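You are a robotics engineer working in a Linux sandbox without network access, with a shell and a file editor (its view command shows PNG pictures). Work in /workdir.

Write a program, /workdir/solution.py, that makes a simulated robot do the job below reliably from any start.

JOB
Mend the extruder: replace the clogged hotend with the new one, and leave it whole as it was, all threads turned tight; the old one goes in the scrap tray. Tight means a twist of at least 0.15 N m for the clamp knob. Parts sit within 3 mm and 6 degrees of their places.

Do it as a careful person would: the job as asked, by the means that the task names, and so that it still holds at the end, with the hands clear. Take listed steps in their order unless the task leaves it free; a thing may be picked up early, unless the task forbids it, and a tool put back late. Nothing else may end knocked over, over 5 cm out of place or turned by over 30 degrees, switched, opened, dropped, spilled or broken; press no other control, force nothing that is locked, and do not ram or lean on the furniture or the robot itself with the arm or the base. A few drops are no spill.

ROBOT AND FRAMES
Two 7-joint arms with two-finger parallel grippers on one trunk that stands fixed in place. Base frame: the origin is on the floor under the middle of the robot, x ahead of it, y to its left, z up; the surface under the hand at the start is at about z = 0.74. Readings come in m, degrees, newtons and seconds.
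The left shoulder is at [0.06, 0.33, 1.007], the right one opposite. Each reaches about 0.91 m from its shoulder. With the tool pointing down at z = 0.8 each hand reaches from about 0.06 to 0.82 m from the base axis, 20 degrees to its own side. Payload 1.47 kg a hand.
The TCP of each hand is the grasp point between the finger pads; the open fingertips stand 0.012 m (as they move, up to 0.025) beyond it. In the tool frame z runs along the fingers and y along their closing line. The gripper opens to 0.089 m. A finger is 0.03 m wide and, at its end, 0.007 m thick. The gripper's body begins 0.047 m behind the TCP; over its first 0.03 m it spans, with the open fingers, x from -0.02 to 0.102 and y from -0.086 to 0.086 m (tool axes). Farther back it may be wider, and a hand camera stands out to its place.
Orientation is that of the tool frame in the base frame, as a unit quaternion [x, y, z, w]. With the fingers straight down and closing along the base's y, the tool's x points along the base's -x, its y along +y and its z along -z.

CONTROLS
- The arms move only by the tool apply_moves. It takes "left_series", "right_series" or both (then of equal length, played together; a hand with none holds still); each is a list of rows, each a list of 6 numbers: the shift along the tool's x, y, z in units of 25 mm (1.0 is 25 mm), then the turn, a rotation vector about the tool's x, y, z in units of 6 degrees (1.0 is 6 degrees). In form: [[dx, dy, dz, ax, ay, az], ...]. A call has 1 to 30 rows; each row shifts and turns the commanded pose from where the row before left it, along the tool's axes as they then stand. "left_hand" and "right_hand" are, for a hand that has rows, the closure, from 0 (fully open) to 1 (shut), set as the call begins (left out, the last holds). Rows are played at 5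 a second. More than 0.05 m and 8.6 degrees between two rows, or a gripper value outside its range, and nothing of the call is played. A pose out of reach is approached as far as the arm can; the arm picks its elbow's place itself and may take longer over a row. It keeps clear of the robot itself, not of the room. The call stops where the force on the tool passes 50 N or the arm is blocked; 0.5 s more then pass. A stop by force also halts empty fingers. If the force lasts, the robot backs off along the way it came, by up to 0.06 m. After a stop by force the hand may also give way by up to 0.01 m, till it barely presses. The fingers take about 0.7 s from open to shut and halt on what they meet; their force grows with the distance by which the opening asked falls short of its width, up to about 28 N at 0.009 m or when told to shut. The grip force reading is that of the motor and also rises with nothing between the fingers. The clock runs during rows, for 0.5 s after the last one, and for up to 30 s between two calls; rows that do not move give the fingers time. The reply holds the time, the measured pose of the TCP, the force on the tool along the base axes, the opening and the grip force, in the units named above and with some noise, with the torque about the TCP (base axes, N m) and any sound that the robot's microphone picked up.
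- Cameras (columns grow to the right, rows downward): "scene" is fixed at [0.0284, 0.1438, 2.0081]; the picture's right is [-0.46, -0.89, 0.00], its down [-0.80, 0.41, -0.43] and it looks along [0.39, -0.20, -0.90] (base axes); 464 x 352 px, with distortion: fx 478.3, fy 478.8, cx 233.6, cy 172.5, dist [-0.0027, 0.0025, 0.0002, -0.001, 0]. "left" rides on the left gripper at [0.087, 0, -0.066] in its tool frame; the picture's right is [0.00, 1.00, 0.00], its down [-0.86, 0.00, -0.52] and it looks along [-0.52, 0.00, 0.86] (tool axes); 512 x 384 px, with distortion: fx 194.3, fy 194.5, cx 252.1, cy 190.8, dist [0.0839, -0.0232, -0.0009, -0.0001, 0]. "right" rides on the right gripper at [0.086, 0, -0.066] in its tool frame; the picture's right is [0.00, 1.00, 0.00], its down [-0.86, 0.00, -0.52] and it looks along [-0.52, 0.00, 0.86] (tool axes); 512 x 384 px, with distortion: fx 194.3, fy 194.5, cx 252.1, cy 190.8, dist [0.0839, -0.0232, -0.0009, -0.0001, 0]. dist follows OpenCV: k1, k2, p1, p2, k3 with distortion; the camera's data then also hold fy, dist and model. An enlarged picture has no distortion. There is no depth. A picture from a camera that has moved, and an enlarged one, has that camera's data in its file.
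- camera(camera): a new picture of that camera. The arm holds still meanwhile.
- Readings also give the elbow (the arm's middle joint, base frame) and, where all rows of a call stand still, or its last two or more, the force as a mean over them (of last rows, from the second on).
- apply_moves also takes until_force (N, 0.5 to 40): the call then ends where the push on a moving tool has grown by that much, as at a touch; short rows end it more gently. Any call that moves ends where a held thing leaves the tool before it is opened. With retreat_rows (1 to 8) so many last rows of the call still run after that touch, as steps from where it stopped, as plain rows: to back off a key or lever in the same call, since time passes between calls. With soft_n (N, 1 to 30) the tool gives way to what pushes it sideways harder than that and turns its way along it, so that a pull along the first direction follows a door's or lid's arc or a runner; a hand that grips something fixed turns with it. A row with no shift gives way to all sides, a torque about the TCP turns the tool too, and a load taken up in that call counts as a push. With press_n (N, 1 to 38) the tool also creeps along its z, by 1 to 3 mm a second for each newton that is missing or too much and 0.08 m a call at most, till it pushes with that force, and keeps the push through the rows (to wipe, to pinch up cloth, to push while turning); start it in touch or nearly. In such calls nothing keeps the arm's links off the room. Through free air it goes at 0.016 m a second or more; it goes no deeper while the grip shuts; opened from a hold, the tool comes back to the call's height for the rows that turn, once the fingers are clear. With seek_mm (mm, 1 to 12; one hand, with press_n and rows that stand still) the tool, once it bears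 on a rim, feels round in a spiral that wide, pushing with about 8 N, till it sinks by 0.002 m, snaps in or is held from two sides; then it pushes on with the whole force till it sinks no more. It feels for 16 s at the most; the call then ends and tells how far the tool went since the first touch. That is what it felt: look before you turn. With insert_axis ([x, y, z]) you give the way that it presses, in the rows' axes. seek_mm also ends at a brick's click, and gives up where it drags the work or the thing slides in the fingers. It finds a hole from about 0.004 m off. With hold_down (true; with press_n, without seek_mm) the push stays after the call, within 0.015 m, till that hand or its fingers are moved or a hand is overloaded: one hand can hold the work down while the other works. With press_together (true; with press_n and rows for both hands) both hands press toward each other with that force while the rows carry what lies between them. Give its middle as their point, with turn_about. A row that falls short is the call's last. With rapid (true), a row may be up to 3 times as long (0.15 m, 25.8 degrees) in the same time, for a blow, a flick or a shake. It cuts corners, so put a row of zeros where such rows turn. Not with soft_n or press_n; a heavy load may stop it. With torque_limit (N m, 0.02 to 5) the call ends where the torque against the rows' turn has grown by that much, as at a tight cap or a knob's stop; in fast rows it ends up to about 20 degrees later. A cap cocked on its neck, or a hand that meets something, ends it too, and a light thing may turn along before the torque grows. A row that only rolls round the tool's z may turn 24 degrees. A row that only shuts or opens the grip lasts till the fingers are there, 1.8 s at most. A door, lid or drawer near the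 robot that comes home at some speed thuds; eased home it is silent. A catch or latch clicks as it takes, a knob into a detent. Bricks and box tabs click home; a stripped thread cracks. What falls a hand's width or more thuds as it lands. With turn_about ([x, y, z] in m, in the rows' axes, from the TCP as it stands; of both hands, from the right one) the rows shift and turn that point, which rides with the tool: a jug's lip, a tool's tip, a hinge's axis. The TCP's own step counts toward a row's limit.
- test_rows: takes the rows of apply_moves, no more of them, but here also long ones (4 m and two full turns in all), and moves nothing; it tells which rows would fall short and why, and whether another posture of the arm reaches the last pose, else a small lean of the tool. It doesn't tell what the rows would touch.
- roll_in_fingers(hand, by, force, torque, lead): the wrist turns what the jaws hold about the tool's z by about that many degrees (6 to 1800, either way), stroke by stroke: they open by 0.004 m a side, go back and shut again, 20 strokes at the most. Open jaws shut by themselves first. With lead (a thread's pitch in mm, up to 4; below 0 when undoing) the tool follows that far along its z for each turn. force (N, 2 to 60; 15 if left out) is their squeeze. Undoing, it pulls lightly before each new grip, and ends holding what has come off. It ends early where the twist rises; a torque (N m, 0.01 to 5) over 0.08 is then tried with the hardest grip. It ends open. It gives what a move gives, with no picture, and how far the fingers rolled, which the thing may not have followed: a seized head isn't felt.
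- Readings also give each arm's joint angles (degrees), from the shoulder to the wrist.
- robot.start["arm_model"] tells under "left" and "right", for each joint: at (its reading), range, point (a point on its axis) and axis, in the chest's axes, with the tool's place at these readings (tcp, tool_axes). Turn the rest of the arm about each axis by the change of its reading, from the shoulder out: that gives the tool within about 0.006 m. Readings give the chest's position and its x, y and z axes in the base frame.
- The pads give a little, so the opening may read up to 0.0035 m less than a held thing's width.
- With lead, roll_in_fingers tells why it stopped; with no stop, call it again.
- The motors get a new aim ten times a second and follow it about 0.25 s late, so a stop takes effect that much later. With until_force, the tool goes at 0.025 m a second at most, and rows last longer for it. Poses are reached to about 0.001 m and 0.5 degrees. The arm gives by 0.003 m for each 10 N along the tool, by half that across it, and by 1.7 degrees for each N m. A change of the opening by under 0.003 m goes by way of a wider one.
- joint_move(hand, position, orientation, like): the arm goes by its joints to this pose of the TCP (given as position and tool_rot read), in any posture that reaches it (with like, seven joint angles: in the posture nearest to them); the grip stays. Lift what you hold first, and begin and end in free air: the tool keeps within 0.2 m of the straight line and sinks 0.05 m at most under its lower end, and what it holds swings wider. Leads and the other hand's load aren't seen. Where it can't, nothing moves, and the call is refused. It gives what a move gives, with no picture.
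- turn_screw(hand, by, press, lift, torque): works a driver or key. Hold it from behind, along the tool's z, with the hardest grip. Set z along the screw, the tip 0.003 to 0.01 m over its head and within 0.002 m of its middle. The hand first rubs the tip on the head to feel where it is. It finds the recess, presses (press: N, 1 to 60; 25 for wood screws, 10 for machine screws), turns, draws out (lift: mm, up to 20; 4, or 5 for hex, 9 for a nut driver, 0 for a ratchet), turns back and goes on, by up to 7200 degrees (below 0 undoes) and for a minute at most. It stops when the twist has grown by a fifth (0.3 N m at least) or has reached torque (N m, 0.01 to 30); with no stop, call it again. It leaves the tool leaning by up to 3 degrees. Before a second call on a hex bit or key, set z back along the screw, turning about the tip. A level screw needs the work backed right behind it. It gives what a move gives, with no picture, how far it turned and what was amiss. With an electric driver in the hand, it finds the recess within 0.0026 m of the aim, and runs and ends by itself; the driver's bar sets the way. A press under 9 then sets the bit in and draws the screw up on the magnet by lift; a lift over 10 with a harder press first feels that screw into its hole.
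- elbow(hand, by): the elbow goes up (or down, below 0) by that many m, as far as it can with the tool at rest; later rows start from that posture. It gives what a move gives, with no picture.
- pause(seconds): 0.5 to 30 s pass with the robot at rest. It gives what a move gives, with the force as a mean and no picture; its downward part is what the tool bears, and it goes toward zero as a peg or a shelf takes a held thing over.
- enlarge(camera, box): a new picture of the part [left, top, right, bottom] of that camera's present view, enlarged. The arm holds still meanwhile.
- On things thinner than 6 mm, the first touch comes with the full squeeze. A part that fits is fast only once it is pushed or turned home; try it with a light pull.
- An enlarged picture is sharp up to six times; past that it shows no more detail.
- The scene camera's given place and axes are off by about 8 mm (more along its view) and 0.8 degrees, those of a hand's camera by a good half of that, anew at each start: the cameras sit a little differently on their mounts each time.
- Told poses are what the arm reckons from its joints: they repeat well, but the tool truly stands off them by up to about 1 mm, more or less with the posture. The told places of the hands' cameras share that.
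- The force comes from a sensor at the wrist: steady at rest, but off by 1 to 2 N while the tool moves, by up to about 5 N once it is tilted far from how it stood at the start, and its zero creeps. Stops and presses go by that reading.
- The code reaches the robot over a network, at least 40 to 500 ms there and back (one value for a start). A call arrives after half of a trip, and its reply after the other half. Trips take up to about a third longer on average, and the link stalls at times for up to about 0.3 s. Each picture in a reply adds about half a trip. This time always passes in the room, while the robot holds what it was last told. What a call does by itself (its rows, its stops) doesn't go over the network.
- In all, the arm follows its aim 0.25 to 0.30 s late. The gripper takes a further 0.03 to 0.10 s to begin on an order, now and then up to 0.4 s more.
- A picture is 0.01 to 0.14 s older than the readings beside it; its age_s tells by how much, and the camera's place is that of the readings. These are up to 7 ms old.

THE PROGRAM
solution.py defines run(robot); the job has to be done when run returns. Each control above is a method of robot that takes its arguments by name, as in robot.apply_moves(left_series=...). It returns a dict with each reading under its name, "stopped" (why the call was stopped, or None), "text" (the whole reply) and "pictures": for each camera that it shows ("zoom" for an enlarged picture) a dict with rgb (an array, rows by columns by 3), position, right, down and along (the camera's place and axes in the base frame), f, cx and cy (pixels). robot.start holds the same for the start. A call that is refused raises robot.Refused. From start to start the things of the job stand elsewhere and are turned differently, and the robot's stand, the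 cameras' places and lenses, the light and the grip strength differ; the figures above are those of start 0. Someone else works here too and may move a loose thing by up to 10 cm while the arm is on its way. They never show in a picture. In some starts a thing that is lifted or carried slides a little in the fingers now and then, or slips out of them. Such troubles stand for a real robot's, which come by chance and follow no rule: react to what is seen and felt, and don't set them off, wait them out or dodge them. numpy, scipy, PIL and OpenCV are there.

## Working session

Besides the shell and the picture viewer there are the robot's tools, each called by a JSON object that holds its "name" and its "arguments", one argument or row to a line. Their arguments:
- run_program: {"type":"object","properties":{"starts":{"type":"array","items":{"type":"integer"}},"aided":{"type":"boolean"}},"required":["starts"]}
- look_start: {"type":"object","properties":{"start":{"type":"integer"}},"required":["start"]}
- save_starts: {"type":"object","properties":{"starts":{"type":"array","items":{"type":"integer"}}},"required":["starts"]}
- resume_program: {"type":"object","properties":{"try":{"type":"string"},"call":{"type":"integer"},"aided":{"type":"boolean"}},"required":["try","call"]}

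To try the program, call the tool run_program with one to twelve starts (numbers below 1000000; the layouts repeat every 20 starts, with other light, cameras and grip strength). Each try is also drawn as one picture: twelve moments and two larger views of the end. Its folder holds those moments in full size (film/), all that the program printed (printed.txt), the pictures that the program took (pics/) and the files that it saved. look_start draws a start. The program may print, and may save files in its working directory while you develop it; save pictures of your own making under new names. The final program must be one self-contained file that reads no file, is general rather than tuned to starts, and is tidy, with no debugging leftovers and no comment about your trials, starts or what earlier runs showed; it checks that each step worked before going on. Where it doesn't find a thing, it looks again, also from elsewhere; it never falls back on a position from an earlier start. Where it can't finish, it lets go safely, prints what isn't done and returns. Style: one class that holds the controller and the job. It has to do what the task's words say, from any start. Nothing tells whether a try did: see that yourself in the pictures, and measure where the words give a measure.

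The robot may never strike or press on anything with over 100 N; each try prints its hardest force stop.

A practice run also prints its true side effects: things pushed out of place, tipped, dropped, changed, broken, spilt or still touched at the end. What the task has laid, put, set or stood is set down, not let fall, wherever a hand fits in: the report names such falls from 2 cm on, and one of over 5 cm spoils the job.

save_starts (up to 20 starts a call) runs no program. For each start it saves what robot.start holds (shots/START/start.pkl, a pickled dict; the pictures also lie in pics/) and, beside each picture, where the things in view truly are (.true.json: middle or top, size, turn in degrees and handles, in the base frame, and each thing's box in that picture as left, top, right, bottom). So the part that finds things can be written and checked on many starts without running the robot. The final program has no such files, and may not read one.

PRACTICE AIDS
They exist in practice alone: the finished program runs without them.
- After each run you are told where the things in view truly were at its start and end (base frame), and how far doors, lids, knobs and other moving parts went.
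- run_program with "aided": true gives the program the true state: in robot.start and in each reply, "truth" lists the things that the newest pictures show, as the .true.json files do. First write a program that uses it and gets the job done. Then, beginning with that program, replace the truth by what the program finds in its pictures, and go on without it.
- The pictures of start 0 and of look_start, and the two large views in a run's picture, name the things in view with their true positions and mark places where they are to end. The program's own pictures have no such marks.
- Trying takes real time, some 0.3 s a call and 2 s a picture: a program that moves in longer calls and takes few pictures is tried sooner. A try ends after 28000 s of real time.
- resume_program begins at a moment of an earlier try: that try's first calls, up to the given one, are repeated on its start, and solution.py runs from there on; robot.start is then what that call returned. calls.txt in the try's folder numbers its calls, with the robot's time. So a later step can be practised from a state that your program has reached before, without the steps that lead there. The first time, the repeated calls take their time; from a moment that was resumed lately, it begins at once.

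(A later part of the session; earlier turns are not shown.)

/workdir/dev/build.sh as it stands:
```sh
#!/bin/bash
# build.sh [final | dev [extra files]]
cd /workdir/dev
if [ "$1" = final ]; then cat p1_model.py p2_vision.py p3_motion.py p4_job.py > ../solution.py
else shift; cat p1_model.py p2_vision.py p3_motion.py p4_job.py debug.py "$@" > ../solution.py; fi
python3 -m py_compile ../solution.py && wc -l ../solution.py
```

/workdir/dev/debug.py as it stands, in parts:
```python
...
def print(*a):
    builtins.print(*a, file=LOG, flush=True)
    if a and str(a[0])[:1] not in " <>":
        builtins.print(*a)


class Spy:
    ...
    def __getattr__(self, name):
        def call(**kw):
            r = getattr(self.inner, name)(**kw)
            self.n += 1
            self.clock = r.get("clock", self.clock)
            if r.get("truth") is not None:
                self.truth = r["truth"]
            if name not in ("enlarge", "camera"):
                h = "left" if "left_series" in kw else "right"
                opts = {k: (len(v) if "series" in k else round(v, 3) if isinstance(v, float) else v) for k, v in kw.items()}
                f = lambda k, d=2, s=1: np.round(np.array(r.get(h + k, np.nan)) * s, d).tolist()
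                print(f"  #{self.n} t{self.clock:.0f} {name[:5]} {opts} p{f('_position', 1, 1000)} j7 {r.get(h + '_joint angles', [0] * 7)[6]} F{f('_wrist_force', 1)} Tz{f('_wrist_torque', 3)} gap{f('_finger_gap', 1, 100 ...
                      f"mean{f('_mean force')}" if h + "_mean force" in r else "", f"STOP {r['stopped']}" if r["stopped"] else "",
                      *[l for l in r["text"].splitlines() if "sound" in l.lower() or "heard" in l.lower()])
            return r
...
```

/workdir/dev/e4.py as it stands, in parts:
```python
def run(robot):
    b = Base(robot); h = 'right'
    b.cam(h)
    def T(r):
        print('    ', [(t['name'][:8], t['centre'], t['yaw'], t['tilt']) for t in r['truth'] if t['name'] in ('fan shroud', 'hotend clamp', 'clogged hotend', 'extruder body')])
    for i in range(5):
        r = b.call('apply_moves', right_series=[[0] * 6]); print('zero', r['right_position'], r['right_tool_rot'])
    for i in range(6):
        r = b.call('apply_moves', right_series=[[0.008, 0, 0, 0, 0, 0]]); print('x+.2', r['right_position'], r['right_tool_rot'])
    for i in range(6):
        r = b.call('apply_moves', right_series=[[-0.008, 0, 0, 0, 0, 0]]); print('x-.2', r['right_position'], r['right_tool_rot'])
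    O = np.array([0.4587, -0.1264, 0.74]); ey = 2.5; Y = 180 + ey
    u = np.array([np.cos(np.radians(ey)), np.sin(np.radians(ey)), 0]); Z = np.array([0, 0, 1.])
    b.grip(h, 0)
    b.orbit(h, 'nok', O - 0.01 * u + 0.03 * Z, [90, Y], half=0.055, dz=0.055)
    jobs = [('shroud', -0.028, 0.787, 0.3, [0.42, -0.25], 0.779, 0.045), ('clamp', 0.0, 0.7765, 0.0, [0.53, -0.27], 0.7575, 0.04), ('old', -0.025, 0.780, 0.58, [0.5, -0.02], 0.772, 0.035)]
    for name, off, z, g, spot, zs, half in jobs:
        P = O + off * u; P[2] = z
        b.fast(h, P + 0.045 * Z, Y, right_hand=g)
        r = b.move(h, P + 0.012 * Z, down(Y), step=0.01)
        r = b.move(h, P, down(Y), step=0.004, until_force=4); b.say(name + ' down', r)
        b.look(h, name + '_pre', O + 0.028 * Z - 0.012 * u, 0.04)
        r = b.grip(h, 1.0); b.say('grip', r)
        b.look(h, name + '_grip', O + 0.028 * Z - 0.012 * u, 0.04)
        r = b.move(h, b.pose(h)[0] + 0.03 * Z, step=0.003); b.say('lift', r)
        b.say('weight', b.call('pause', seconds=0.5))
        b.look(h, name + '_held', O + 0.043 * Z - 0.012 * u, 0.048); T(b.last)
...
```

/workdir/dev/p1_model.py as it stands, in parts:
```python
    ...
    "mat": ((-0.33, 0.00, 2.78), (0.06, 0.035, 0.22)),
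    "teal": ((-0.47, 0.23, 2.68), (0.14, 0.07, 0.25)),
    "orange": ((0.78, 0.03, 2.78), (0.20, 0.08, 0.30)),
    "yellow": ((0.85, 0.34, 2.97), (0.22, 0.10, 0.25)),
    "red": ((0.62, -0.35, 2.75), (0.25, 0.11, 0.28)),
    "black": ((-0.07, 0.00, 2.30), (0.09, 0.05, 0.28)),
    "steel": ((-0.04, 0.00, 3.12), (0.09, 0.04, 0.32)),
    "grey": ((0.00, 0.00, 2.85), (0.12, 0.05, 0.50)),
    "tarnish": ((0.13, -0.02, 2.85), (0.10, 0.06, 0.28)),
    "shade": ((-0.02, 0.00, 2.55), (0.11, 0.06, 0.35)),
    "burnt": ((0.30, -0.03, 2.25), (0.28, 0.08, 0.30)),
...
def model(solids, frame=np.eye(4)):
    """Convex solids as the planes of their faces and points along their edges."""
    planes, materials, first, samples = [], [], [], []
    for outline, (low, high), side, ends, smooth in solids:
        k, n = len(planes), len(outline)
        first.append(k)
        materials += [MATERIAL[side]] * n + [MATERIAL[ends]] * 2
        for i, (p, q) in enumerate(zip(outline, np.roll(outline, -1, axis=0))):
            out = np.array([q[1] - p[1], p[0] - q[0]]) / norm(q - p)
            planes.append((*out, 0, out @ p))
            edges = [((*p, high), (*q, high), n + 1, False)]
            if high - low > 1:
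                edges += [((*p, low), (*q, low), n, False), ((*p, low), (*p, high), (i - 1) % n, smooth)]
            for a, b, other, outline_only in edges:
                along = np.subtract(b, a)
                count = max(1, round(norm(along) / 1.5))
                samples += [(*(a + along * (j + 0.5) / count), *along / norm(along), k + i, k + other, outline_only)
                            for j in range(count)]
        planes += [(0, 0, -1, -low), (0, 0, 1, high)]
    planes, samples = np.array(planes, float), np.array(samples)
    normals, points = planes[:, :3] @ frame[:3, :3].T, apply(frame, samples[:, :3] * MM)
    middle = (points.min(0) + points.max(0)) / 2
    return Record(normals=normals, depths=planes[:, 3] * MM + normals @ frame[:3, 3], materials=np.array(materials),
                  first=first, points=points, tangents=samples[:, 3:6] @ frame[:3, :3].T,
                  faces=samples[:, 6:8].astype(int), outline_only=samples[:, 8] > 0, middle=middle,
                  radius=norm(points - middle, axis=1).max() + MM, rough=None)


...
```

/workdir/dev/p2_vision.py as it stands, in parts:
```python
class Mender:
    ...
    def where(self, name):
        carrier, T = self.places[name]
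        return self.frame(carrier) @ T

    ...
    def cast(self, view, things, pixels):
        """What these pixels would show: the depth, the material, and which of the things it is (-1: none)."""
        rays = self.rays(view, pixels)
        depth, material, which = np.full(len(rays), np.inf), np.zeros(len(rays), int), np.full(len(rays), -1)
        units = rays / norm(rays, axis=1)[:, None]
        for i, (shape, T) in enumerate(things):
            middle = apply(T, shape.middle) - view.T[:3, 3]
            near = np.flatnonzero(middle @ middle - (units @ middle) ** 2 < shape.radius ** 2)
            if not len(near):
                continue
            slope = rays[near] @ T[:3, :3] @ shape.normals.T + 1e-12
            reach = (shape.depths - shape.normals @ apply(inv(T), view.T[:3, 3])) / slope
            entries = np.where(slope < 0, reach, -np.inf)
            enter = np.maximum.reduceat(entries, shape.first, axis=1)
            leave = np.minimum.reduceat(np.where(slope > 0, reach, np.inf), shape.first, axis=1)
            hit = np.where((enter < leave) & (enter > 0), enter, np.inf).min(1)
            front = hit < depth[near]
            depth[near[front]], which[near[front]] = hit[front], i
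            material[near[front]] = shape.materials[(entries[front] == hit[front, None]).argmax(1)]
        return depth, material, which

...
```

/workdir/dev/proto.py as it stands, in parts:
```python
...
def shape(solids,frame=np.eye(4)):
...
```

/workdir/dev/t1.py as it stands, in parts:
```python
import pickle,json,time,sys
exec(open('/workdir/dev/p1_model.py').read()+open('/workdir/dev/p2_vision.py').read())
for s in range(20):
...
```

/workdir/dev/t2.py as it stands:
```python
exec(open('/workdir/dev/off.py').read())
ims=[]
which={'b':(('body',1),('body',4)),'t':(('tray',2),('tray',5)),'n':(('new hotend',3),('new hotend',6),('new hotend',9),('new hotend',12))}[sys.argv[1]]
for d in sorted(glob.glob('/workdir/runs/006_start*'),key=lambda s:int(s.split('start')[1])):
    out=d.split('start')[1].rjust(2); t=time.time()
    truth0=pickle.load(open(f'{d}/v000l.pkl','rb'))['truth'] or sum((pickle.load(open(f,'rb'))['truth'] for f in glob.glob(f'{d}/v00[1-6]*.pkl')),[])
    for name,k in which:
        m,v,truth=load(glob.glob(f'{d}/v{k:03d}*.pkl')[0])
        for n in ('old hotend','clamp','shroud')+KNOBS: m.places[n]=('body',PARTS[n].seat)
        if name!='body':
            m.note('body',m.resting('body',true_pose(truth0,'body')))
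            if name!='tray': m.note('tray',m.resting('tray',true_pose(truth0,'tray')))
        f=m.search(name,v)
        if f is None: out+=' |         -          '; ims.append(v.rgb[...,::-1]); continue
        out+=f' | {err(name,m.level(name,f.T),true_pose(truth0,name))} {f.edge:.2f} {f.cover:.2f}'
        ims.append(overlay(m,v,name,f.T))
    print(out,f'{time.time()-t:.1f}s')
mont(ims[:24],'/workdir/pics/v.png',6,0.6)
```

```bash
cd /workdir; python3 - <<'EOF'
s=open('dev/p2_vision.py').read()
old=s[s.index("            hit = np.where((enter < leave)"):s.index("        return depth, material, which")]
s=s.replace(old,'''            hits = np.where((enter < leave) & (enter > 0), enter, np.inf)
            front = hits.min(1) < depth[near]
            face = np.where(shape.solid == hits[front].argmin(1)[:, None], entries[front], -np.inf).argmax(1)
            depth[near[front]], material[near[front]], which[near[front]] = hits[front].min(1), shape.materials[face], i
''')
open('dev/p2_vision.py','w').write(s)
s=open('dev/p1_model.py').read()
s=s.replace('''first=first, points=points,''','''first=first, solid=np.searchsorted(first, np.arange(len(planes)), "right") - 1,
                  points=points,''')
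s=s.replace('''"red": ((0.62, -0.35, 2.75), (0.25, 0.11, 0.28))''','''"red": ((0.68, -0.38, 2.72), (0.24, 0.10, 0.30))''')
s=s.replace('''"orange": ((0.78, 0.03, 2.78), (0.20, 0.08, 0.30))''','''"orange": ((0.80, 0.03, 2.72), (0.20, 0.08, 0.32))''')
s=s.replace('''"yellow": ((0.85, 0.34, 2.97), (0.22, 0.10, 0.25))''','''"yellow": ((0.88, 0.36, 2.97), (0.24, 0.11, 0.25))''')
s=s.replace('''"teal": ((-0.47, 0.23, 2.68), (0.14, 0.07, 0.25))''','''"teal": ((-0.49, 0.25, 2.65), (0.14, 0.075, 0.28))''')
s=s.replace('''"steel": ((-0.04, 0.00, 3.12), (0.09, 0.04, 0.32))''','''"steel": ((-0.05, -0.01, 3.10), (0.09, 0.04, 0.32))''')
s=s.replace('''"shade": ((-0.02, 0.00, 2.55), (0.11, 0.06, 0.35))''','''"shade": ((-0.05, 0.00, 2.55), (0.14, 0.06, 0.38))''')
s=s.replace('''"grey": ((0.00, 0.00, 2.85), (0.12, 0.05, 0.50))''','''"grey": ((-0.02, -0.01, 2.80), (0.13, 0.05, 0.50))''')
open('dev/p1_model.py','w').write(s)
EOF
python3 dev/t2.py n; python3 dev/t2.py b | tail -4; dev/build.sh dev
```

```text
 0 |   6mm  -1 0.91 0.86 |   4mm   1 0.74 0.94 |   5mm  -0 0.94 0.92 |   3mm  -0 0.67 0.87 2.4s
 1 |   4mm  -1 0.89 0.86 |   8mm  -1 0.71 0.93 |   4mm  -1 0.93 0.91 |   8mm  -1 0.87 0.94 2.2s
 2 |   5mm   1 0.83 0.84 |   2mm  -0 0.69 0.95 |   1mm   0 0.91 0.89 |   7mm   1 0.85 0.90 2.3s
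 3 |   7mm  -0 0.87 0.83 |   7mm   0 0.74 0.95 |   5mm  -0 0.87 0.85 |   1mm  -0 0.87 0.93 2.6s
 4 |   6mm  -0 0.80 0.86 |   6mm   0 0.91 0.97 |   4mm  -0 0.87 0.91 |   1mm   0 0.82 0.97 2.2s
 5 |  16mm   1 0.71 0.84 |   5mm   0 0.91 0.95 |  13mm   0 0.96 0.93 |   7mm   0 0.83 0.95 2.5s
 7 |         -           |   4mm  -0 0.83 0.94 |   5mm  -0 0.77 0.92 |   6mm  -0 0.80 0.93 1.9s
 8 |  10mm   0 0.69 0.89 |   4mm   0 0.89 0.91 |  10mm   0 0.91 0.87 |  12mm   0 0.79 0.91 2.4s
 9 |   5mm   0 0.62 0.90 |   6mm  -0 0.82 0.93 |   3mm   0 0.85 0.93 |   8mm   0 0.83 0.95 2.5s
13 |   7mm  -0 0.94 0.90 |   7mm  -0 0.88 0.91 |   6mm  -1 0.92 0.92 |   2mm  -1 0.74 0.91 2.3s
 7 |   5mm   1 0.85 0.84 |   2mm   1 0.76 0.78 3.3s
 8 |  14mm   1 0.87 0.68 |   0mm   1 0.86 0.83 2.2s
 9 |   5mm  -0 0.83 0.79 |   7mm  -0 0.75 0.80 2.7s
13 |   6mm   0 0.76 0.73 |   2mm   0 0.80 0.85 2.5s
1226 ../solution.py
```

{"name": "run_program", "arguments": {
  "starts": [0,7,9,3],
  "aided": true
}}

```text
start 0: the program ran to its end; ended at 8 s after 9 calls; force stops 0; side effects: none; picture: runs/007_start0/film.png
truly, at the start (base frame, m): extruder body middle [0.459, -0.135, 0.761], turned -122.0 degrees; new hotend middle [0.489, -0.011, 0.751], turned 155.0 degrees; hotend clamp middle [0.448, -0.129, 0.765], turned -122.0 degrees; fan shroud middle [0.43, -0.117, 0.766], turned -122.0 degrees; clamp knob middle [0.463, -0.104, 0.787], turned -122.0 degrees; clamp knob middle [0.433, -0.153, 0.787], turned -122.0 degrees; clogged hotend middle [0.425, -0.114, 0.759], turned -122.0 degrees; scrap top [0.525, 0.13, 0.744], turned -90.0 degrees; scrap tray middle [0.525, 0.13, 0.754], turned -90.0 degrees; plug-in relay middle [0.516, 0.275, 0.764], turned -90.0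 degrees; leaflet middle [0.78, -0.218, 0.873], turned -87.0 degrees; blade fuse middle [0.516, 0.32, 0.759], turned -90.0 degrees; terminal plug middle [0.564, 0.294, 0.759], turned -90.0 degrees; parts stand middle [0.54, 0.32, 0.748], turned -90.0 degrees; blade fuse middle [0.516, 0.365, 0.759], turned -90.0 degrees
truly, at the end (base frame, m): extruder body middle [0.459, -0.135, 0.761], turned -122.0 degrees; new hotend middle [0.489, -0.011, 0.751], turned 155.0 degrees; hotend clamp middle [0.448, -0.129, 0.765], turned -122.0 degrees; fan shroud middle [0.43, -0.117, 0.766], turned -122.0 degrees; clamp knob middle [0.463, -0.104, 0.787], turned -122.0 degrees; clamp knob middle [0.433, -0.153, 0.787], turned -122.0 degrees; clogged hotend middle [0.425, -0.114, 0.759], turned -122.0 degrees; scrap top [0.525, 0.13, 0.744], turned -90.0 degrees; blade fuse middle [0.516, 0.365, 0.759], turned -90.0 degrees; blade fuse middle [0.516, 0.32, 0.759], turned -90.0 degrees; plug-in relay middle [0.516, 0.275, 0.764], turned -90.0 degrees; terminal plug middle [0.564, 0.346, 0.759], turned -90.0 degrees; parts stand middle [0.54, 0.32, 0.748], turned -90.0 degrees; terminal plug middle [0.564, 0.294, 0.759], turned -90.0 degrees; leaflet middle [0.78, -0.218, 0.873], turned -87.0 degrees; thumb nut middle [0.655, 0.36, 0.751], turned 90.0 degrees
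Stopped: row 6 steps farther than a row can; nothing moved.
Not done: the left knob has not been taken off.
Not done: the right knob has not been taken off.
Not done: the shroud has not been taken off.
Not done: the clamp has not been taken off.
Not done: the old hotend has not been put in the scrap tray.
Not done: the new hotend has not been fitted.
Not done: the clamp has not been fitted.
Not done: the shroud has not been fitted.
Not done: the left knob has not been fitted.
Not done: the right knob has not been fitted.

start 7: the program ran to its end; ended at 209 s after 79 calls; force stops 0; side effects: none; picture: runs/007_start7/film.png
truly, at the start (base frame, m): extruder body middle [0.623, -0.154, 0.761], turned -27.0 degrees; new hotend middle [0.666, 0.0, 0.751], turned 166.0 degrees; hotend clamp middle [0.618, -0.166, 0.765], turned -27.0 degrees; fan shroud middle [0.608, -0.185, 0.766], turned -27.0 degrees; clamp knob middle [0.592, -0.153, 0.787], turned -27.0 degrees; clamp knob middle [0.644, -0.179, 0.787], turned -27.0 degrees; clogged hotend middle [0.605, -0.19, 0.759], turned -27.0 degrees; scrap top [0.575, 0.18, 0.744], turned -90.0 degrees; scrap tray middle [0.575, 0.18, 0.754], turned -90.0 degrees; plug-in relay middle [0.566, 0.325, 0.764], turned -90.0 degrees; blade fuse middle [0.566, 0.37, 0.759], turned -90.0 degrees
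truly, at the end (base frame, m): extruder body middle [0.622, -0.155, 0.761], turned -22.0 degrees; new hotend middle [0.666, 0.0, 0.751], turned 166.0 degrees; hotend clamp middle [0.616, -0.167, 0.765], turned -22.0 degrees; fan shroud middle [0.608, -0.186, 0.766], turned -22.0 degrees; clamp knob middle [0.51, -0.124, 0.751], turned 118.0 degrees; clamp knob middle [0.677, -0.204, 0.751], turned 15.0 degrees; clogged hotend middle [0.607, -0.192, 0.759], turned -22.0 degrees; scrap top [0.575, 0.18, 0.744], turned -90.0 degrees; leaflet middle [0.811, -0.038, 0.873], turned -90.0 degrees; blade fuse middle [0.566, 0.415, 0.759], turned -90.0 degrees; blade fuse middle [0.566, 0.37, 0.759], turned -90.0 degrees; plug-in relay middle [0.566, 0.325, 0.764], turned -90.0 degrees; terminal plug middle [0.614, 0.396, 0.759], turned -90.0 degrees; parts stand middle [0.59, 0.37, 0.748], turned -90.0 degrees; terminal plug middle [0.614, 0.344, 0.759], turned -90.0 degrees; scrap tray middle [0.575, 0.18, 0.754], turned -90.0 degrees
Stopped: the right arm did not get where it had to go (stopped in row 4 (right hand): the arm was blocked (forearm on something outside); the commanded pose is now the measured one).
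Not done: the right knob has not been taken off.
Not done: the shroud has not been taken off.
Not done: the clamp has not been taken off.
Not done: the old hotend has not been put in the scrap tray.
Not done: the new hotend has not been fitted.
Not done: the clamp has not been fitted.
Not done: the shroud has not been fitted.
Not done: the left knob has not been fitted.
Not done: the right knob has not been fitted.
The right knob could not be set aside: the right arm did not get where it had to go (stopped in row 4 (right hand): the arm was blocked (forearm on something outside); the commanded pose is now the measured one).

start 9: the program ran to its end; ended at 1333 s after 507 calls; force stops 0; side effects: none; picture: runs/007_start9/film.png
truly, at the start (base frame, m): extruder body middle [0.719, -0.132, 0.761], turned -89.0 degrees; new hotend middle [0.661, 0.019, 0.751], turned 148.0 degrees; hotend clamp middle [0.707, -0.133, 0.765], turned -89.0 degrees; fan shroud middle [0.685, -0.133, 0.766], turned -89.0 degrees; clamp knob middle [0.706, -0.104, 0.787], turned -89.0 degrees; clamp knob middle [0.707, -0.162, 0.787], turned -89.0 degrees; clogged hotend middle [0.679, -0.133, 0.759], turned -89.0 degrees; scrap top [0.675, 0.18, 0.744], turned -90.0 degrees; scrap tray middle [0.675, 0.18, 0.754], turned -90.0 degrees; plug-in relay middle [0.666, 0.325, 0.764], turned -90.0 degrees; blade fuse middle [0.666, 0.37, 0.759], turned -90.0 degrees; terminal plug middle [0.714, 0.344, 0.759], turned -90.0 degrees; blade fuse middle [0.666, 0.415, 0.759], turned -90.0 degrees; parts stand middle [0.69, 0.37, 0.748], turned -90.0 degrees
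truly, at the end (base frame, m): extruder body middle [0.717, -0.131, 0.761], turned -89.0 degrees; new hotend middle [0.678, -0.132, 0.759], turned -89.0 degrees; hotend clamp middle [0.705, -0.132, 0.765], turned -88.0 degrees; fan shroud middle [0.683, -0.133, 0.766], turned -87.0 degrees; clamp knob middle [0.643, -0.041, 0.751], turned -139.0 degrees; clamp knob middle [0.681, -0.239, 0.751], turned 45.0 degrees; clogged hotend middle [0.681, 0.171, 0.755], turned -38.0 degrees; scrap top [0.675, 0.18, 0.744], turned -90.0 degrees; scrap tray middle [0.675, 0.18, 0.754], turned -90.0 degrees; leaflet middle [0.958, 0.035, 0.873], turned -73.0 degrees; plug-in relay middle [0.666, 0.325, 0.764], turned -90.0 degrees; terminal plug middle [0.714, 0.344, 0.759], turned -90.0 degrees; blade fuse middle [0.666, 0.415, 0.759], turned -90.0 degrees; blade fuse middle [0.666, 0.37, 0.759], turned -90.0 degrees; thumb nut middle [0.811, 0.34, 0.751], turned 90.0 degrees; parts stand middle [0.69, 0.37, 0.748], turned -90.0 degrees
Stopped: the left knob did not get there in many tries.
Not done: the left knob has not been fitted.
Not done: the right knob has not been fitted.

start 3: the program ran to its end; ended at 589 s after 219 calls; force stops 0; side effects: none; picture: runs/007_start3/film.png
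truly, at the start (base frame, m): extruder body middle [0.559, -0.193, 0.761], turned -153.0 degrees; new hotend middle [0.467, -0.035, 0.751], turned -97.0 degrees; hotend clamp middle [0.553, -0.182, 0.765], turned -153.0 degrees; fan shroud middle [0.544, -0.163, 0.766], turned -153.0 degrees; clamp knob middle [0.579, -0.168, 0.787], turned -153.0 degrees; clamp knob middle [0.528, -0.195, 0.787], turned -153.0 degrees; clogged hotend middle [0.541, -0.157, 0.759], turned -153.0 degrees; scrap top [0.44, 0.083, 0.744], turned -57.0 degrees; scrap tray middle [0.44, 0.083, 0.754], turned -57.0 degrees; plug-in relay middle [0.516, 0.325, 0.764], turned -90.0 degrees
truly, at the end (base frame, m): extruder body middle [0.557, -0.152, 0.761], turned -140.0 degrees; new hotend middle [0.531, -0.122, 0.759], turned -141.0 degrees; hotend clamp middle [0.548, -0.142, 0.765], turned -140.0 degrees; fan shroud middle [0.535, -0.126, 0.766], turned -140.0 degrees; clamp knob middle [0.571, -0.124, 0.787], turned 165.0 degrees; clamp knob middle [0.526, -0.161, 0.787], turned -134.0 degrees; clogged hotend middle [0.437, 0.078, 0.755], turned -115.0 degrees; scrap top [0.44, 0.083, 0.744], turned -57.0 degrees; scrap tray middle [0.44, 0.083, 0.754], turned -57.0 degrees; leaflet middle [0.82, -0.098, 0.873], turned -97.0 degrees; blade fuse middle [0.516, 0.415, 0.759], turned -90.0 degrees; blade fuse middle [0.516, 0.37, 0.759], turned -90.0 degrees; plug-in relay middle [0.516, 0.325, 0.764], turned -90.0 degrees; terminal plug middle [0.564, 0.396, 0.759], turned -90.0 degrees; parts stand middle [0.54, 0.37, 0.748], turned -90.0 degrees; terminal plug middle [0.564, 0.344, 0.759], turned -90.0 degrees
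The extruder is mended, and the old hotend lies in the scrap tray.
```

```bash
cd /workdir
cat > dev/log.sh <<'EOF'
#!/bin/bash
# log.sh RUN from to : compact log between call numbers
awk -v a=$2 -v b=$3 '{ if (match($0,/^  #[0-9]+/)) n=substr($0,4,RLENGTH-3)+0; if (n>=a && n<=b) print }' /workdir/runs/$1/log.txt | python3 -c "
import sys,re
out=[]
for l in sys.stdin:
    l=l.rstrip()
    if 'off aim' in l and out:
        v=[float(x) for x in re.findall(r'-?\d+\.?\d*',l)]; out[-1]+=' d(%.1f %.1f %.1f)'%tuple(v[:3]); continue
    l=l.replace('right_series','n').replace('left_series','Ln').replace('right_hand','g').replace('left_hand','g').replace(\"'\",'').replace('apply ','').replace('; the commanded pose is now the measured one','').replace(', ',' ').replace('until_force','uf').replace('stopped in row','row').replace('(right hand)','')
    l=re.sub(r'Tz\[\S+ \S+ (\S+)\]',r'Tz \1',l); l=re.sub(r' j7 \S+','',l); l=re.sub(r' +',' ',l)
    out.append(l[:230])
print('\n'.join(out))"
EOF
chmod +x dev/log.sh; dev/log.sh 007_start3 0 46
```

```text
> survey (after call 0)
> spot right body (after call 0)
 search(0.9s) body #2: edge 0.80 cover 0.80 [557.4 -183.1 737.3 | -62.9 -0.3 -0.0]
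< spot True
> spot left tray (after call 2)
 search(0.3s) tray #4: edge 0.78 cover 0.94 [438.4 77.9 740.8 | 33.4 1.3 0.6]
< spot True
> spot left new hotend (after call 4)
 search(0.6s) new hotend #6: edge 0.77 cover 0.94 [493.5 -43.7 733.5 | -6.5 -0.2 0.1]
< spot True
> calibrate right (after call 6)
 #7 t10 {Ln: 14} p[350.8 419.5 1050.2] F[-0.3 -0.6 -0.1] Tz 0.01 gap88.9/0.0 d(0.8 -0.5 0.2)
 #8 t14 {g: 0.0 n: 12} p[554.8 -199.9 859.9] F[0.1 -0.1 0.1] Tz 0.0 gap88.9/0.0 d(0.0 -0.2 -0.1)
 fit(0.1s) body #9: edge 0.88 cover 0.83 [556.7 -181.4 737.6 | -62.8 0.2 -0.0]
 fit(0.1s) body #9: edge 0.88 cover 0.83 [556.7 -181.4 737.6 | -62.8 0.2 -0.0]
 #11 t18 {g: 0.0 rapid: True n: 8} p[550.7 -175.8 837.9] F[0.3 0.1 0.0] Tz 0.01 gap88.9/0.0 d(-0.1 0.3 -0.1)
 fit(0.1s) body #12: edge 0.59 cover 0.77 [554.7 -181.0 736.7 | -62.4 -0.4 -0.5]
 search(0.7s) body #12: edge 0.93 cover 0.81 [553.6 -178.0 737.4 | -62.8 0.4 -0.3]
 fit(0.1s) body #12: edge 0.98 cover 0.85 [553.5 -177.9 737.5 | -62.8 0.8 -0.6]
 #14 t22 {g: 0.0 rapid: True n: 8} p[575.6 -177.9 838.2] F[0.0 -0.2 0.1] Tz 0.0 gap88.9/0.0 d(-0.0 -0.6 0.2)
 fit(0.1s) body #15: edge 0.92 cover 0.87 [550.3 -180.8 737.9 | -62.5 0.2 -0.3]
 fit(0.1s) body #15: edge 0.91 cover 0.87 [550.3 -180.8 738.0 | -62.5 0.2 -0.4]
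 #17 t27 {g: 0.0 rapid: True n: 8} p[562.1 -200.6 860.4] F[0.0 -0.1 -0.2] Tz 0.0 gap88.9/0.0 d(0.2 -0.7 0.4)
 fit(0.1s) body #18: edge 0.85 cover 0.89 [553.7 -183.8 737.8 | -63.1 -0.4 -0.6]
 fit(0.1s) body #18: edge 0.85 cover 0.90 [553.7 -183.8 737.8 | -63.1 -0.4 -0.6]
> solve_camera right (after call 19)
< solve_camera 0.0005470615392287455
> bring left knob aside (after call 19)
> come_to left knob aside (after call 19)
 #20 t33 {g: 0.606 rapid: True n: 19} p[579.7 -167.8 838.2] F[-0.1 -0.1 0.1] Tz 0.01 gap34.8/0.0 d(0.5 -0.2 0.2)
> see right left knob (after call 20)
 fit(0.1s) body #21: edge 0.87 cover 0.83 [553.5 -181.2 739.7 | -62.4 -0.0 0.1]
 fit(0.0s) left knob #21: edge 0.91 cover 0.66 [579.3 -167.8 739.6 | -62.3 -0.0 -0.1]
< see True
> is_at left knob aside (after call 21)
< is_at False
> pick right left knob (after call 21)
> lower right (after call 21)
 #22 t36 {uf: 4 n: 6} p[580.3 -168.0 812.6] F[0.0 0.0 -0.2] Tz 0.0 gap34.8/0.0 d(0.9 -0.3 0.2)
< lower 0.00017346090685754767
> unscrew right left knob (after call 22)
 #23 t38 {g: 0.606 n: 3} p[580.3 -168.3 812.8] F[0.0 -0.1 0.1] Tz 0.0 gap34.8/0.0 d(0.9 -0.6 0.4)
 #24 t42 {g: 0.876 n: 15} p[580.5 -167.9 813.7] F[1.1 -0.7 1.8] Tz 0.0 gap22.4/28.0 d(1.1 -0.2 1.3)
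 #25 t46 {g: 0.606 n: 14} p[580.2 -167.7 812.6] F[0.2 -0.1 0.0] Tz 0.0 gap34.3/0.0 d(0.8 0.0 0.2)
 #26 t50 {g: 0.876 n: 15} p[580.1 -168.0 813.5] F[0.9 0.2 2.2] Tz 0.02 gap22.4/28.0 d(0.7 -0.3 1.1)
 #27 t54 {g: 0.606 n: 14} p[580.0 -168.1 812.8] F[0.0 -0.2 0.2] Tz 0.0 gap35.2/0.0 d(0.6 -0.4 0.4)
 #28 t58 {g: 0.876 n: 15} p[580.8 -168.2 813.8] F[1.9 -0.5 1.7] Tz 0.03 gap22.9/28.0 d(1.4 -0.5 1.4)
 #29 t62 {g: 0.606 n: 14} p[579.8 -168.2 812.5] F[0.2 -0.3 0.0] Tz -0.01 gap34.8/0.0 d(0.4 -0.5 0.1)
 #30 t66 {g: 0.876 n: 15} p[580.3 -167.3 813.8] F[0.5 0.5 2.2] Tz 0.03 gap22.0/28.0 d(0.9 0.4 1.4)
 #31 t71 {g: 0.606 n: 14} p[579.4 -168.7 812.5] F[0.3 -0.2 0.2] Tz 0.0 gap35.2/0.0 d(0.0 -1.0 0.1)
 #32 t75 {g: 0.876 n: 15} p[579.6 -167.0 813.4] F[-1.0 0.2 2.6] Tz 0.02 gap22.9/28.0 d(0.2 0.7 1.0)
 #33 t79 {g: 0.606 n: 14} p[580.1 -167.9 812.2] F[0.1 -0.7 0.0] Tz -0.01 gap35.6/0.0 d(0.7 -0.2 -0.2)
 #34 t83 {g: 0.876 n: 15} p[579.9 -167.5 813.5] F[1.2 1.3 2.0] Tz 0.02 gap22.4/28.0 d(0.5 0.2 1.1)
 #35 t87 {g: 0.606 n: 14} p[580.1 -168.4 812.6] F[-0.1 -0.2 0.3] Tz 0.0 gap34.3/0.0 d(0.7 -0.7 0.2)
 #36 t91 {g: 0.876 n: 15} p[580.1 -167.8 813.5] F[0.3 0.8 2.4] Tz 0.02 gap22.4/28.0 d(0.7 -0.1 1.1)
 #37 t95 {g: 0.606 n: 14} p[579.6 -168.2 813.0] F[-0.1 0.1 0.5] Tz 0.0 gap35.2/0.0 d(0.2 -0.5 0.6)
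 #38 t97 pause {seconds: 0.5} p[579.6 -168.1 813.0] F[0.1 -0.1 0.3] Tz 0.0 gap35.2/0.0 mean[0.05 -0.07 0.23]
 #39 t101 {g: 0.876 n: 15} p[580.2 -167.4 813.9] F[0.1 0.6 2.9] Tz 0.0 gap22.9/28.0 d(0.8 0.3 1.5)
 #40 t102 {n: 1} p[579.7 -168.6 814.5] F[-0.1 0.9 0.2] Tz 0.0 gap22.9/28.0 d(0.3 -0.9 -0.4)
 #41 t104 pause {seconds: 0.5} p[580.0 -168.5 814.9] F[-0.4 0.3 0.1] Tz 0.0 gap22.9/28.0 mean[-0.39 0.43 0.06]
 #42 t105 {n: 1} p[580.1 -168.3 813.8] F[-0.6 0.0 2.4] Tz 0.0 gap22.9/28.0 d(0.7 -0.6 1.4)
< unscrew True
 #43 t107 {uf: 12 n: 6} p[579.8 -167.4 839.6] F[-0.1 -0.1 -0.1] Tz 0.0 gap22.9/28.0 d(0.4 0.3 0.2)
> put right left knob aside (after call 43)
> set_aside right left knob right (after call 43)
 #44 t110 {n: 8} p[606.0 -85.8 806.7] F[-0.1 -0.2 0.1] Tz 0.0 gap22.9/28.0 d(1.0 -0.8 -0.2)
 fit(0.0s) left knob #45: edge 0.64 cover 0.80 [606.5 -86.1 738.4 | 140.2 -0.1 -0.0]
> lower right (after call 45)
 #46 t114 {uf: 2.5 n: 12} p[605.3 -84.9 773.1] F[0.1 -0.1 0.6] Tz 0.01 gap22.9/28.0 STOP row 11 : the force on the tool changed by as much as was asked; the commanded pose now lies on the rows line as far along as the tool got d(0.9 -0.2 6.8)
< lower 0.0008475189170356057
```

```bash
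cd /workdir; dev/log.sh 007_start3 46 150 | grep -v "n: 1[45]} p" | grep -v "^> \(is_at\|lower\|see\|put\|come_to\)" | grep -v "^< \(see\|is_at False\)" | sed 's/the force on the tool changed by as much as was asked.*got/touch/'
```

```text
 #46 t114 {uf: 2.5 n: 12} p[605.3 -84.9 773.1] F[0.1 -0.1 0.6] Tz 0.01 gap22.9/28.0 STOP row 11 : touch d(0.9 -0.2 6.8)
< lower 0.0008475189170356057
 #47 t115 {g: 0.606 n: 1} p[605.3 -84.9 773.1] F[-0.2 0.0 0.3] Tz 0.01 gap35.6/0.0 mean[-0.15 -0.02 0.31] d(0.0 0.0 0.0)
 #48 t117 {g: 0.606 n: 7} p[605.3 -86.1 837.9] F[-0.1 0.1 0.1] Tz 0.0 gap35.6/0.0 d(-0.6 -0.9 -0.1)
 fit(0.0s) left knob #49: edge 0.76 cover 0.92 [607.0 -85.2 703.9 | 140.3 -0.0 -0.0]
< is_at True
> bring right knob aside (after call 49)
 #50 t123 {g: 0.606 rapid: True n: 20} p[527.2 -195.3 838.3] F[0.1 -0.1 0.1] Tz 0.0 gap35.6/0.0 d(-0.6 -0.6 0.3)
 fit(0.1s) body #51: edge 0.94 cover 0.81 [556.4 -184.0 739.5 | -57.3 0.0 0.0]
 fit(0.0s) right knob #51: edge 0.72 cover 0.71 [531.8 -200.1 739.7 | -57.3 -0.0 -0.0]
> pick right right knob (after call 51)
 #52 t126 {uf: 4 n: 7} p[530.7 -201.2 812.5] F[0.0 0.1 0.0] Tz 0.0 gap35.6/0.0 d(-1.1 -1.1 -0.1)
< lower -8.522736052030133e-05
> unscrew right right knob (after call 52)
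 #53 t128 {g: 0.606 n: 3} p[530.7 -201.0 812.9] F[0.0 -0.1 0.2] Tz 0.0 gap35.6/0.0 d(-1.1 -0.9 0.3)
 #68 t187 pause {seconds: 0.5} p[530.9 -200.8 813.2] F[0.1 -0.3 0.1] Tz 0.0 gap35.2/0.0 mean[0.17 -0.28 0.14]
 #70 t193 {n: 1} p[530.6 -200.6 814.8] F[-0.4 0.6 0.2] Tz 0.0 gap22.4/28.0 d(-1.2 -0.5 -0.3)
 #71 t194 pause {seconds: 0.5} p[531.0 -200.7 815.0] F[-0.6 0.0 -0.1] Tz 0.0 gap22.4/28.0 mean[-0.71 0.13 -0.06]
 #72 t195 {n: 1} p[531.1 -200.6 813.5] F[-0.6 -0.2 2.5] Tz 0.0 gap22.4/28.0 d(-0.7 -0.5 0.9)
< unscrew True
 #73 t198 {uf: 12 n: 6} p[531.4 -200.7 839.9] F[0.3 -0.3 -0.1] Tz 0.0 gap22.4/28.0 d(-0.4 -0.6 0.3)
> set_aside right right knob right (after call 73)
 #74 t200 {n: 8} p[449.2 -220.6 806.4] F[0.3 0.0 0.0] Tz 0.0 gap22.4/28.0 d(-0.7 -0.5 -0.2)
 fit(0.0s) right knob #75: edge 0.59 cover 0.73 [449.9 -220.8 738.3 | 138.2 0.1 -0.1]
 fit(0.0s) right knob #75: edge 0.88 cover 0.75 [447.4 -218.3 738.0 | 138.2 -5.6 -0.0]
 #76 t204 {uf: 2.5 n: 12} p[446.3 -218.5 773.3] F[0.3 -0.2 0.4] Tz 0.01 gap22.4/28.0 STOP row 10 : touch d(-0.6 -0.7 6.9)
< lower 0.0009171290320040271
 #77 t205 {g: 0.606 n: 1} p[446.3 -218.5 773.3] F[0.0 -0.2 0.2] Tz 0.0 gap35.6/0.0 mean[0.16 -0.19 0.27] d(0.0 0.0 0.0)
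 #78 t208 {g: 0.606 n: 8} p[450.0 -220.2 838.0] F[0.4 -0.1 0.3] Tz 0.0 gap35.6/0.0 d(0.5 0.5 0.0)
 fit(0.0s) right knob #79: edge 0.78 cover 0.90 [450.7 -221.2 704.0 | 143.9 -0.0 0.0]
< is_at True
> bring shroud aside (after call 79)
 fit(0.1s) body #81: edge 0.88 cover 0.84 [556.2 -184.1 740.1 | -53.4 0.1 0.0]
 fit(0.1s) shroud #81: edge 0.92 cover 0.85 [556.4 -184.7 739.9 | -53.1 -0.1 0.1]
> pick right shroud (after call 81)
 #82 t217 {uf: 4 n: 11} p[538.8 -161.9 785.4] F[0.2 -0.2 0.2] Tz 0.0 gap62.5/0.0 d(-0.3 0.0 -1.0)
< lower -0.001041365937847205
 #83 t218 {g: 0.617 n: 1} p[538.8 -161.9 785.6] F[0.0 -0.3 0.4] Tz 0.01 gap46.0/28.0 mean[0.03 -0.28 0.32] d(-0.3 0.0 -0.8)
 #84 t221 {uf: 12 n: 6} p[539.3 -162.1 812.6] F[0.1 -0.2 0.1] Tz 0.0 gap46.0/28.0 d(0.2 -0.2 -0.8)
> set_aside right shroud right (after call 84)
 fit(0.1s) shroud #86: edge 0.94 cover 0.90 [422.0 -148.0 765.5 | -38.2 0.0 0.0]
 #87 t228 {uf: 2.5 n: 12} p[399.1 -130.2 777.8] F[0.3 -0.2 0.6] Tz 0.01 gap46.0/28.0 STOP row 11 : touch d(-0.1 0.6 5.9)
< lower -0.00012368405147034078
 #88 t230 {g: 0.302 n: 1} p[399.1 -131.0 777.6] F[0.0 -0.1 0.0] Tz 0.0 gap62.0/0.0 mean[0.08 -0.13 0.27] d(0.0 -0.8 -0.2)
 #89 t232 {g: 0.302 n: 6} p[400.0 -130.8 838.3] F[0.1 -0.1 0.1] Tz 0.0 gap62.0/0.0 d(0.4 -0.6 0.3)
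 fit(0.1s) shroud #90: edge 0.80 cover 0.87 [422.2 -148.3 731.8 | -38.1 -0.0 0.0]
< is_at True
> bring clamp aside (after call 90)
 #91 t235 {g: 0.0 n: 7} p[556.4 -185.6 837.4] F[0.1 0.0 0.3] Tz 0.01 gap88.9/0.0 d(0.2 -1.4 -0.6)
 fit(0.1s) body #92: edge 0.89 cover 0.79 [555.6 -184.1 739.6 | -53.5 0.3 -0.1]
 fit(0.0s) clamp #92: edge 0.84 cover 0.74 [556.0 -184.6 739.7 | -53.1 0.0 0.0]
> pick right clamp (after call 92)
 #93 t240 {uf: 4 n: 13} p[555.7 -185.8 775.9] F[0.2 -0.2 0.2] Tz 0.01 gap88.9/0.0 d(-0.3 -1.1 -0.6)
< lower -0.0006336516697231787
 #94 t241 {g: 0.234 n: 1} p[555.7 -185.9 776.0] F[0.3 -0.2 0.7] Tz 0.0 gap80.1/28.0 mean[0.26 -0.12 0.46] d(-0.3 -1.2 -0.5)
 #95 t243 {uf: 12 n: 6} p[556.3 -186.0 802.9] F[0.4 -0.3 0.0] Tz 0.0 gap80.1/27.0 d(0.3 -1.3 -0.6)
> set_aside right clamp right (after call 95)
 fit(0.0s) clamp #97: edge 0.96 cover 0.89 [489.4 -315.3 754.8 | -68.2 -0.1 -0.1]
 #98 t251 {uf: 2.5 n: 12} p[489.5 -317.1 757.2] F[0.3 0.0 0.7] Tz 0.01 gap80.1/28.0 STOP row 11 : touch d(-0.6 -0.8 6.2)
< lower 0.00015277688722470373
 #99 t252 {g: 0.0 n: 1} p[489.4 -317.1 757.2] F[0.1 0.0 0.2] Tz 0.01 gap88.9/0.0 mean[0.26 -0.04 0.26] d(-0.1 0.0 0.0)
 #100 t255 {g: 0.0 n: 8} p[489.5 -316.1 838.2] F[0.4 0.0 0.3] Tz 0.0 gap88.9/0.0 d(0.1 -0.3 0.2)
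 fit(0.0s) clamp #101: edge 0.99 cover 0.84 [489.7 -316.4 720.9 | -67.9 0.0 0.0]
< is_at True
> bring old hotend tray (after call 101)
 #102 t258 {g: 0.595 n: 7} p[541.3 -163.9 837.3] F[0.1 -0.1 0.1] Tz 0.0 gap35.6/0.0 d(0.8 -0.2 -0.7)
 fit(0.1s) body #103: edge 0.86 cover 0.80 [556.2 -184.6 740.0 | -53.3 0.1 0.0]
 fit(0.1s) old hotend #103: edge 0.94 cover 0.70 [556.2 -184.5 739.4 | -53.8 -0.1 0.2]
> pick right old hotend (after call 103)
 #104 t263 {uf: 4 n: 13} p[541.3 -164.3 779.0] F[0.6 -0.1 0.4] Tz 0.01 gap35.6/0.0 d(0.4 -0.4 -0.8)
< lower -0.0007475054811023618
 #105 t264 {g: 0.887 n: 1} p[541.0 -164.2 779.3] F[0.2 -0.1 0.6] Tz 0.01 gap22.0/27.0 mean[0.19 -0.08 0.47] d(0.1 -0.3 -0.5)
 #106 t266 {uf: 12 n: 6} p[541.4 -164.4 805.8] F[0.3 -0.3 0.0] Tz 0.0 gap22.0/28.0 d(0.5 -0.5 -0.9)
> scrap right old hotend (after call 106)
 #107 t272 {n: 23} p[438.8 78.2 810.1] F[0.3 0.0 -0.4] Tz 0.0 gap22.0/28.0 d(0.9 -0.4 -0.8)
 fit(0.1s) old hotend #108: edge 0.88 cover 0.84 [461.3 68.2 770.2 | -24.4 0.6 -0.2]
 fit(0.1s) tray #109: edge 0.67 cover 0.84 [438.2 83.2 738.8 | 33.0 -0.2 0.1]
 #110 t277 {uf: 2.5 n: 12} p[439.3 77.6 775.3] F[0.5 0.1 0.9] Tz 0.01 gap22.0/27.0 STOP row 11 : touch d(1.5 -0.4 5.7)
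< lower -0.00031898212145087257
 #111 t278 {g: 0.595 n: 1} p[439.2 77.5 775.2] F[0.3 0.0 0.4] Tz 0.01 gap36.1/0.0 mean[0.34 -0.05 0.5] d(-0.1 -0.1 -0.1)
 #112 t281 {g: 0.595 n: 7} p[438.3 78.4 838.0] F[0.3 -0.1 0.4] Tz 0.0 gap36.1/0.0 d(-0.7 0.3 0.0)
 fit(0.1s) old hotend #113: edge 0.91 cover 0.74 [462.8 67.3 735.5 | -24.5 0.0 0.0]
< is_at True
> bring new hotend seat (after call 113)
 #114 t284 {g: 0.595 n: 6} p[467.3 -41.0 837.9] F[0.3 0.0 0.4] Tz 0.0 gap36.1/0.0 d(-0.8 -0.1 -0.1)
 fit(0.1s) new hotend #115: edge 0.88 cover 0.93 [494.1 -37.4 731.6 | -6.8 -0.0 0.0]
> pick right new hotend (after call 115)
< lower -0.0005636243346450742
 #117 t290 {g: 0.887 n: 1} p[467.8 -34.7 772.0] F[0.3 -0.2 0.3] Tz 0.02 gap22.0/28.0 mean[0.25 -0.38 0.23] d(-1.0 -0.3 -0.4)
 #118 t293 {uf: 12 n: 7} p[468.0 -34.9 806.1] F[0.5 -0.5 0.0] Tz 0.0 gap22.0/28.0 d(-0.8 -0.5 0.0)
> seat right new hotend (after call 118)
 #119 t296 {n: 13} p[539.2 -164.2 820.5] F[0.3 0.0 0.1] Tz 0.0 gap22.0/28.0 d(-1.1 -0.7 -0.4)
> line_up right new hotend (after call 119)
 fit(0.1s) new hotend #120: edge 0.88 cover 0.93 [554.9 -184.8 780.6 | -53.3 -0.2 -0.0]
 fit(0.1s) body #120: edge 0.94 cover 0.80 [555.9 -184.5 740.3 | -53.3 0.1 0.1]
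< line_up True
 #121 t299 {uf: 3 n: 4} p[538.9 -164.1 807.5] F[0.1 -0.2 0.1] Tz 0.01 gap22.0/28.0 d(-1.4 -0.0 -0.2)
< lower -0.0002157230846867586
> line_up right new hotend (after call 121)
 fit(0.1s) new hotend #122: edge 0.90 cover 0.91 [554.6 -184.5 767.2 | -53.3 -0.1 -0.0]
 fit(0.1s) body #122: edge 0.88 cover 0.84 [556.0 -184.6 740.1 | -53.3 0.1 0.0]
< line_up True
 #123 t303 {uf: 3 n: 9} p[539.5 -164.4 779.7] F[0.2 0.0 1.1] Tz 0.01 gap22.0/28.0 STOP row 9 : touch d(-0.8 -0.1 1.7)
< lower -0.0003299614371060633
 #124 t304 {g: 0.595 n: 1} p[539.5 -164.4 779.6] F[0.3 -0.2 0.5] Tz 0.01 gap36.1/0.0 mean[0.26 -0.24 0.6] d(0.0 0.0 -0.1)
 #125 t306 {g: 0.595 n: 6} p[540.7 -164.0 837.7] F[0.2 -0.3 0.4] Tz 0.01 gap36.1/0.0 d(-0.1 0.2 -0.3)
 fit(0.1s) body #126: edge 0.89 cover 0.81 [555.9 -184.7 740.3 | -53.1 0.2 0.0]
 fit(0.1s) new hotend #126: edge 0.94 cover 0.89 [555.4 -184.8 739.5 | -53.2 -0.2 -0.1]
< is_at True
> bring clamp seat (after call 126)
 #127 t310 {g: 0.0 n: 7} p[488.0 -316.6 838.1] F[0.6 0.1 0.5] Tz 0.01 gap88.9/0.0 d(-1.7 -0.2 0.1)
 fit(0.0s) clamp #128: edge 0.99 cover 0.86 [489.8 -316.4 720.8 | -68.0 0.0 -0.0]
> pick right clamp (after call 128)
 #129 t315 {uf: 4 n: 17} p[488.4 -315.7 757.6] F[0.5 0.0 0.3] Tz 0.02 gap88.9/0.0 d(-1.4 0.7 -0.1)
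< lower -0.0001312667664021827
 #130 t316 {g: 0.234 n: 1} p[488.2 -315.7 757.9] F[0.2 -0.1 1.1] Tz 0.01 gap80.1/28.0 mean[0.31 -0.05 0.75] d(-1.6 0.7 0.2)
 #131 t319 {uf: 12 n: 7} p[488.7 -315.7 791.6] F[0.4 0.0 -0.1] Tz 0.01 gap80.1/28.0 d(-1.1 0.7 -0.3)
> seat right clamp (after call 131)
 #132 t322 {n: 13} p[554.8 -183.5 806.7] F[0.2 -0.4 0.4] Tz 0.02 gap80.1/28.0 d(-0.4 0.3 -0.1)
> line_up right clamp (after call 132)
 fit(0.0s) clamp #133: edge 0.98 cover 0.91 [555.4 -184.4 769.2 | -53.0 0.0 -0.1]
 fit(0.1s) body #133: edge 0.83 cover 0.84 [555.6 -184.5 739.9 | -53.1 0.2 0.1]
< line_up True
 #134 t326 {uf: 3 n: 9} p[554.6 -183.8 777.1] F[0.2 -0.4 0.6] Tz 0.01 gap80.1/28.0 STOP row 9 : touch d(-0.3 -0.1 1.9)
< lower -7.3139587241422e-05
 #135 t328 {g: 0.0 n: 1} p[553.9 -183.4 777.3] F[0.2 -0.3 0.1] Tz 0.01 gap88.9/0.0 mean[0.27 -0.38 0.26] d(-0.7 0.4 0.2)
 #136 t330 {g: 0.0 n: 7} p[555.1 -185.3 838.4] F[0.0 -0.3 0.2] Tz 0.01 gap88.9/0.0 d(-0.5 -0.7 0.4)
 fit(0.1s) body #137: edge 0.88 cover 0.81 [555.7 -184.4 739.7 | -53.1 0.2 0.0]
 fit(0.0s) clamp #137: edge 0.84 cover 0.76 [555.9 -184.1 739.8 | -53.2 -0.0 -0.1]
< is_at True
> bring shroud seat (after call 137)
 #138 t333 {g: 0.302 n: 7} p[399.3 -131.5 838.3] F[0.6 -0.6 0.0] Tz 0.02 gap62.0/0.0 d(-0.5 -0.8 0.3)
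 fit(0.1s) shroud #139: edge 0.77 cover 0.87 [422.0 -148.2 731.7 | -38.1 -0.0 0.0]
> pick right shroud (after call 139)
 #140 t338 {uf: 4 n: 13} p[399.1 -131.9 778.4] F[0.3 -0.5 0.4] Tz 0.01 gap62.0/0.0 d(-0.5 -1.3 -0.2)
< lower -0.00018834458788874464
 #141 t339 {g: 0.617 n: 1} p[399.1 -131.9 778.7] F[0.3 -0.6 1.0] Tz 0.01 gap46.4/28.0 mean[0.23 -0.56 0.83] d(-0.5 -1.3 0.1)
 #142 t341 {uf: 12 n: 7} p[399.0 -131.1 812.6] F[0.2 -0.2 0.1] Tz 0.0 gap46.4/28.0 d(-0.6 -0.5 -0.2)
> seat right shroud (after call 142)
 #143 t345 {n: 12} p[538.2 -162.4 827.5] F[0.3 -0.2 0.1] Tz 0.01 gap46.4/28.0 d(-0.6 -0.3 -0.1)
> line_up right shroud (after call 143)
 fit(0.1s) shroud #144: edge 0.93 cover 0.86 [556.1 -184.5 780.6 | -52.2 -0.1 0.1]
 fit(0.1s) body #144: edge 0.89 cover 0.80 [556.2 -184.6 740.0 | -53.2 0.0 0.0]
< line_up True
 #145 t348 {uf: 3 n: 4} p[538.2 -162.6 814.4] F[0.1 -0.3 0.2] Tz 0.01 gap46.4/28.0 d(-0.6 -0.4 -0.2)
< lower -0.00024351089726981634
> line_up right shroud (after call 145)
 fit(0.1s) shroud #146: edge 0.89 cover 0.87 [555.8 -185.0 767.3 | -52.9 -0.1 0.2]
 fit(0.1s) body #146: edge 0.85 cover 0.82 [555.7 -184.8 739.7 | -53.3 0.0 -0.1]
< line_up True
 #147 t351 {uf: 3 n: 9} p[538.5 -162.4 786.8] F[0.3 -0.4 0.7] Tz 0.02 gap46.4/28.0 STOP row 9 : touch d(0.1 -0.3 2.0)
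< lower 7.022528145661511e-07
 #148 t353 {g: 0.302 n: 1} p[538.6 -162.4 786.8] F[0.3 -0.5 0.6] Tz 0.02 gap62.0/0.0 mean[0.21 -0.32 0.55] d(0.1 0.0 0.0)
 #149 t355 {g: 0.302 n: 6} p[538.2 -162.1 837.8] F[0.0 -0.5 0.5] Tz 0.01 gap62.5/0.0 d(-0.5 -0.2 -0.2)
 fit(0.1s) body #150: edge 0.88 cover 0.84 [556.0 -184.5 740.0 | -53.1 0.1 0.0]
 fit(0.1s) shroud #150: edge 0.92 cover 0.86 [556.4 -184.8 739.7 | -53.0 -0.1 0.1]
< is_at True
> bring left knob seat (after call 150)
```

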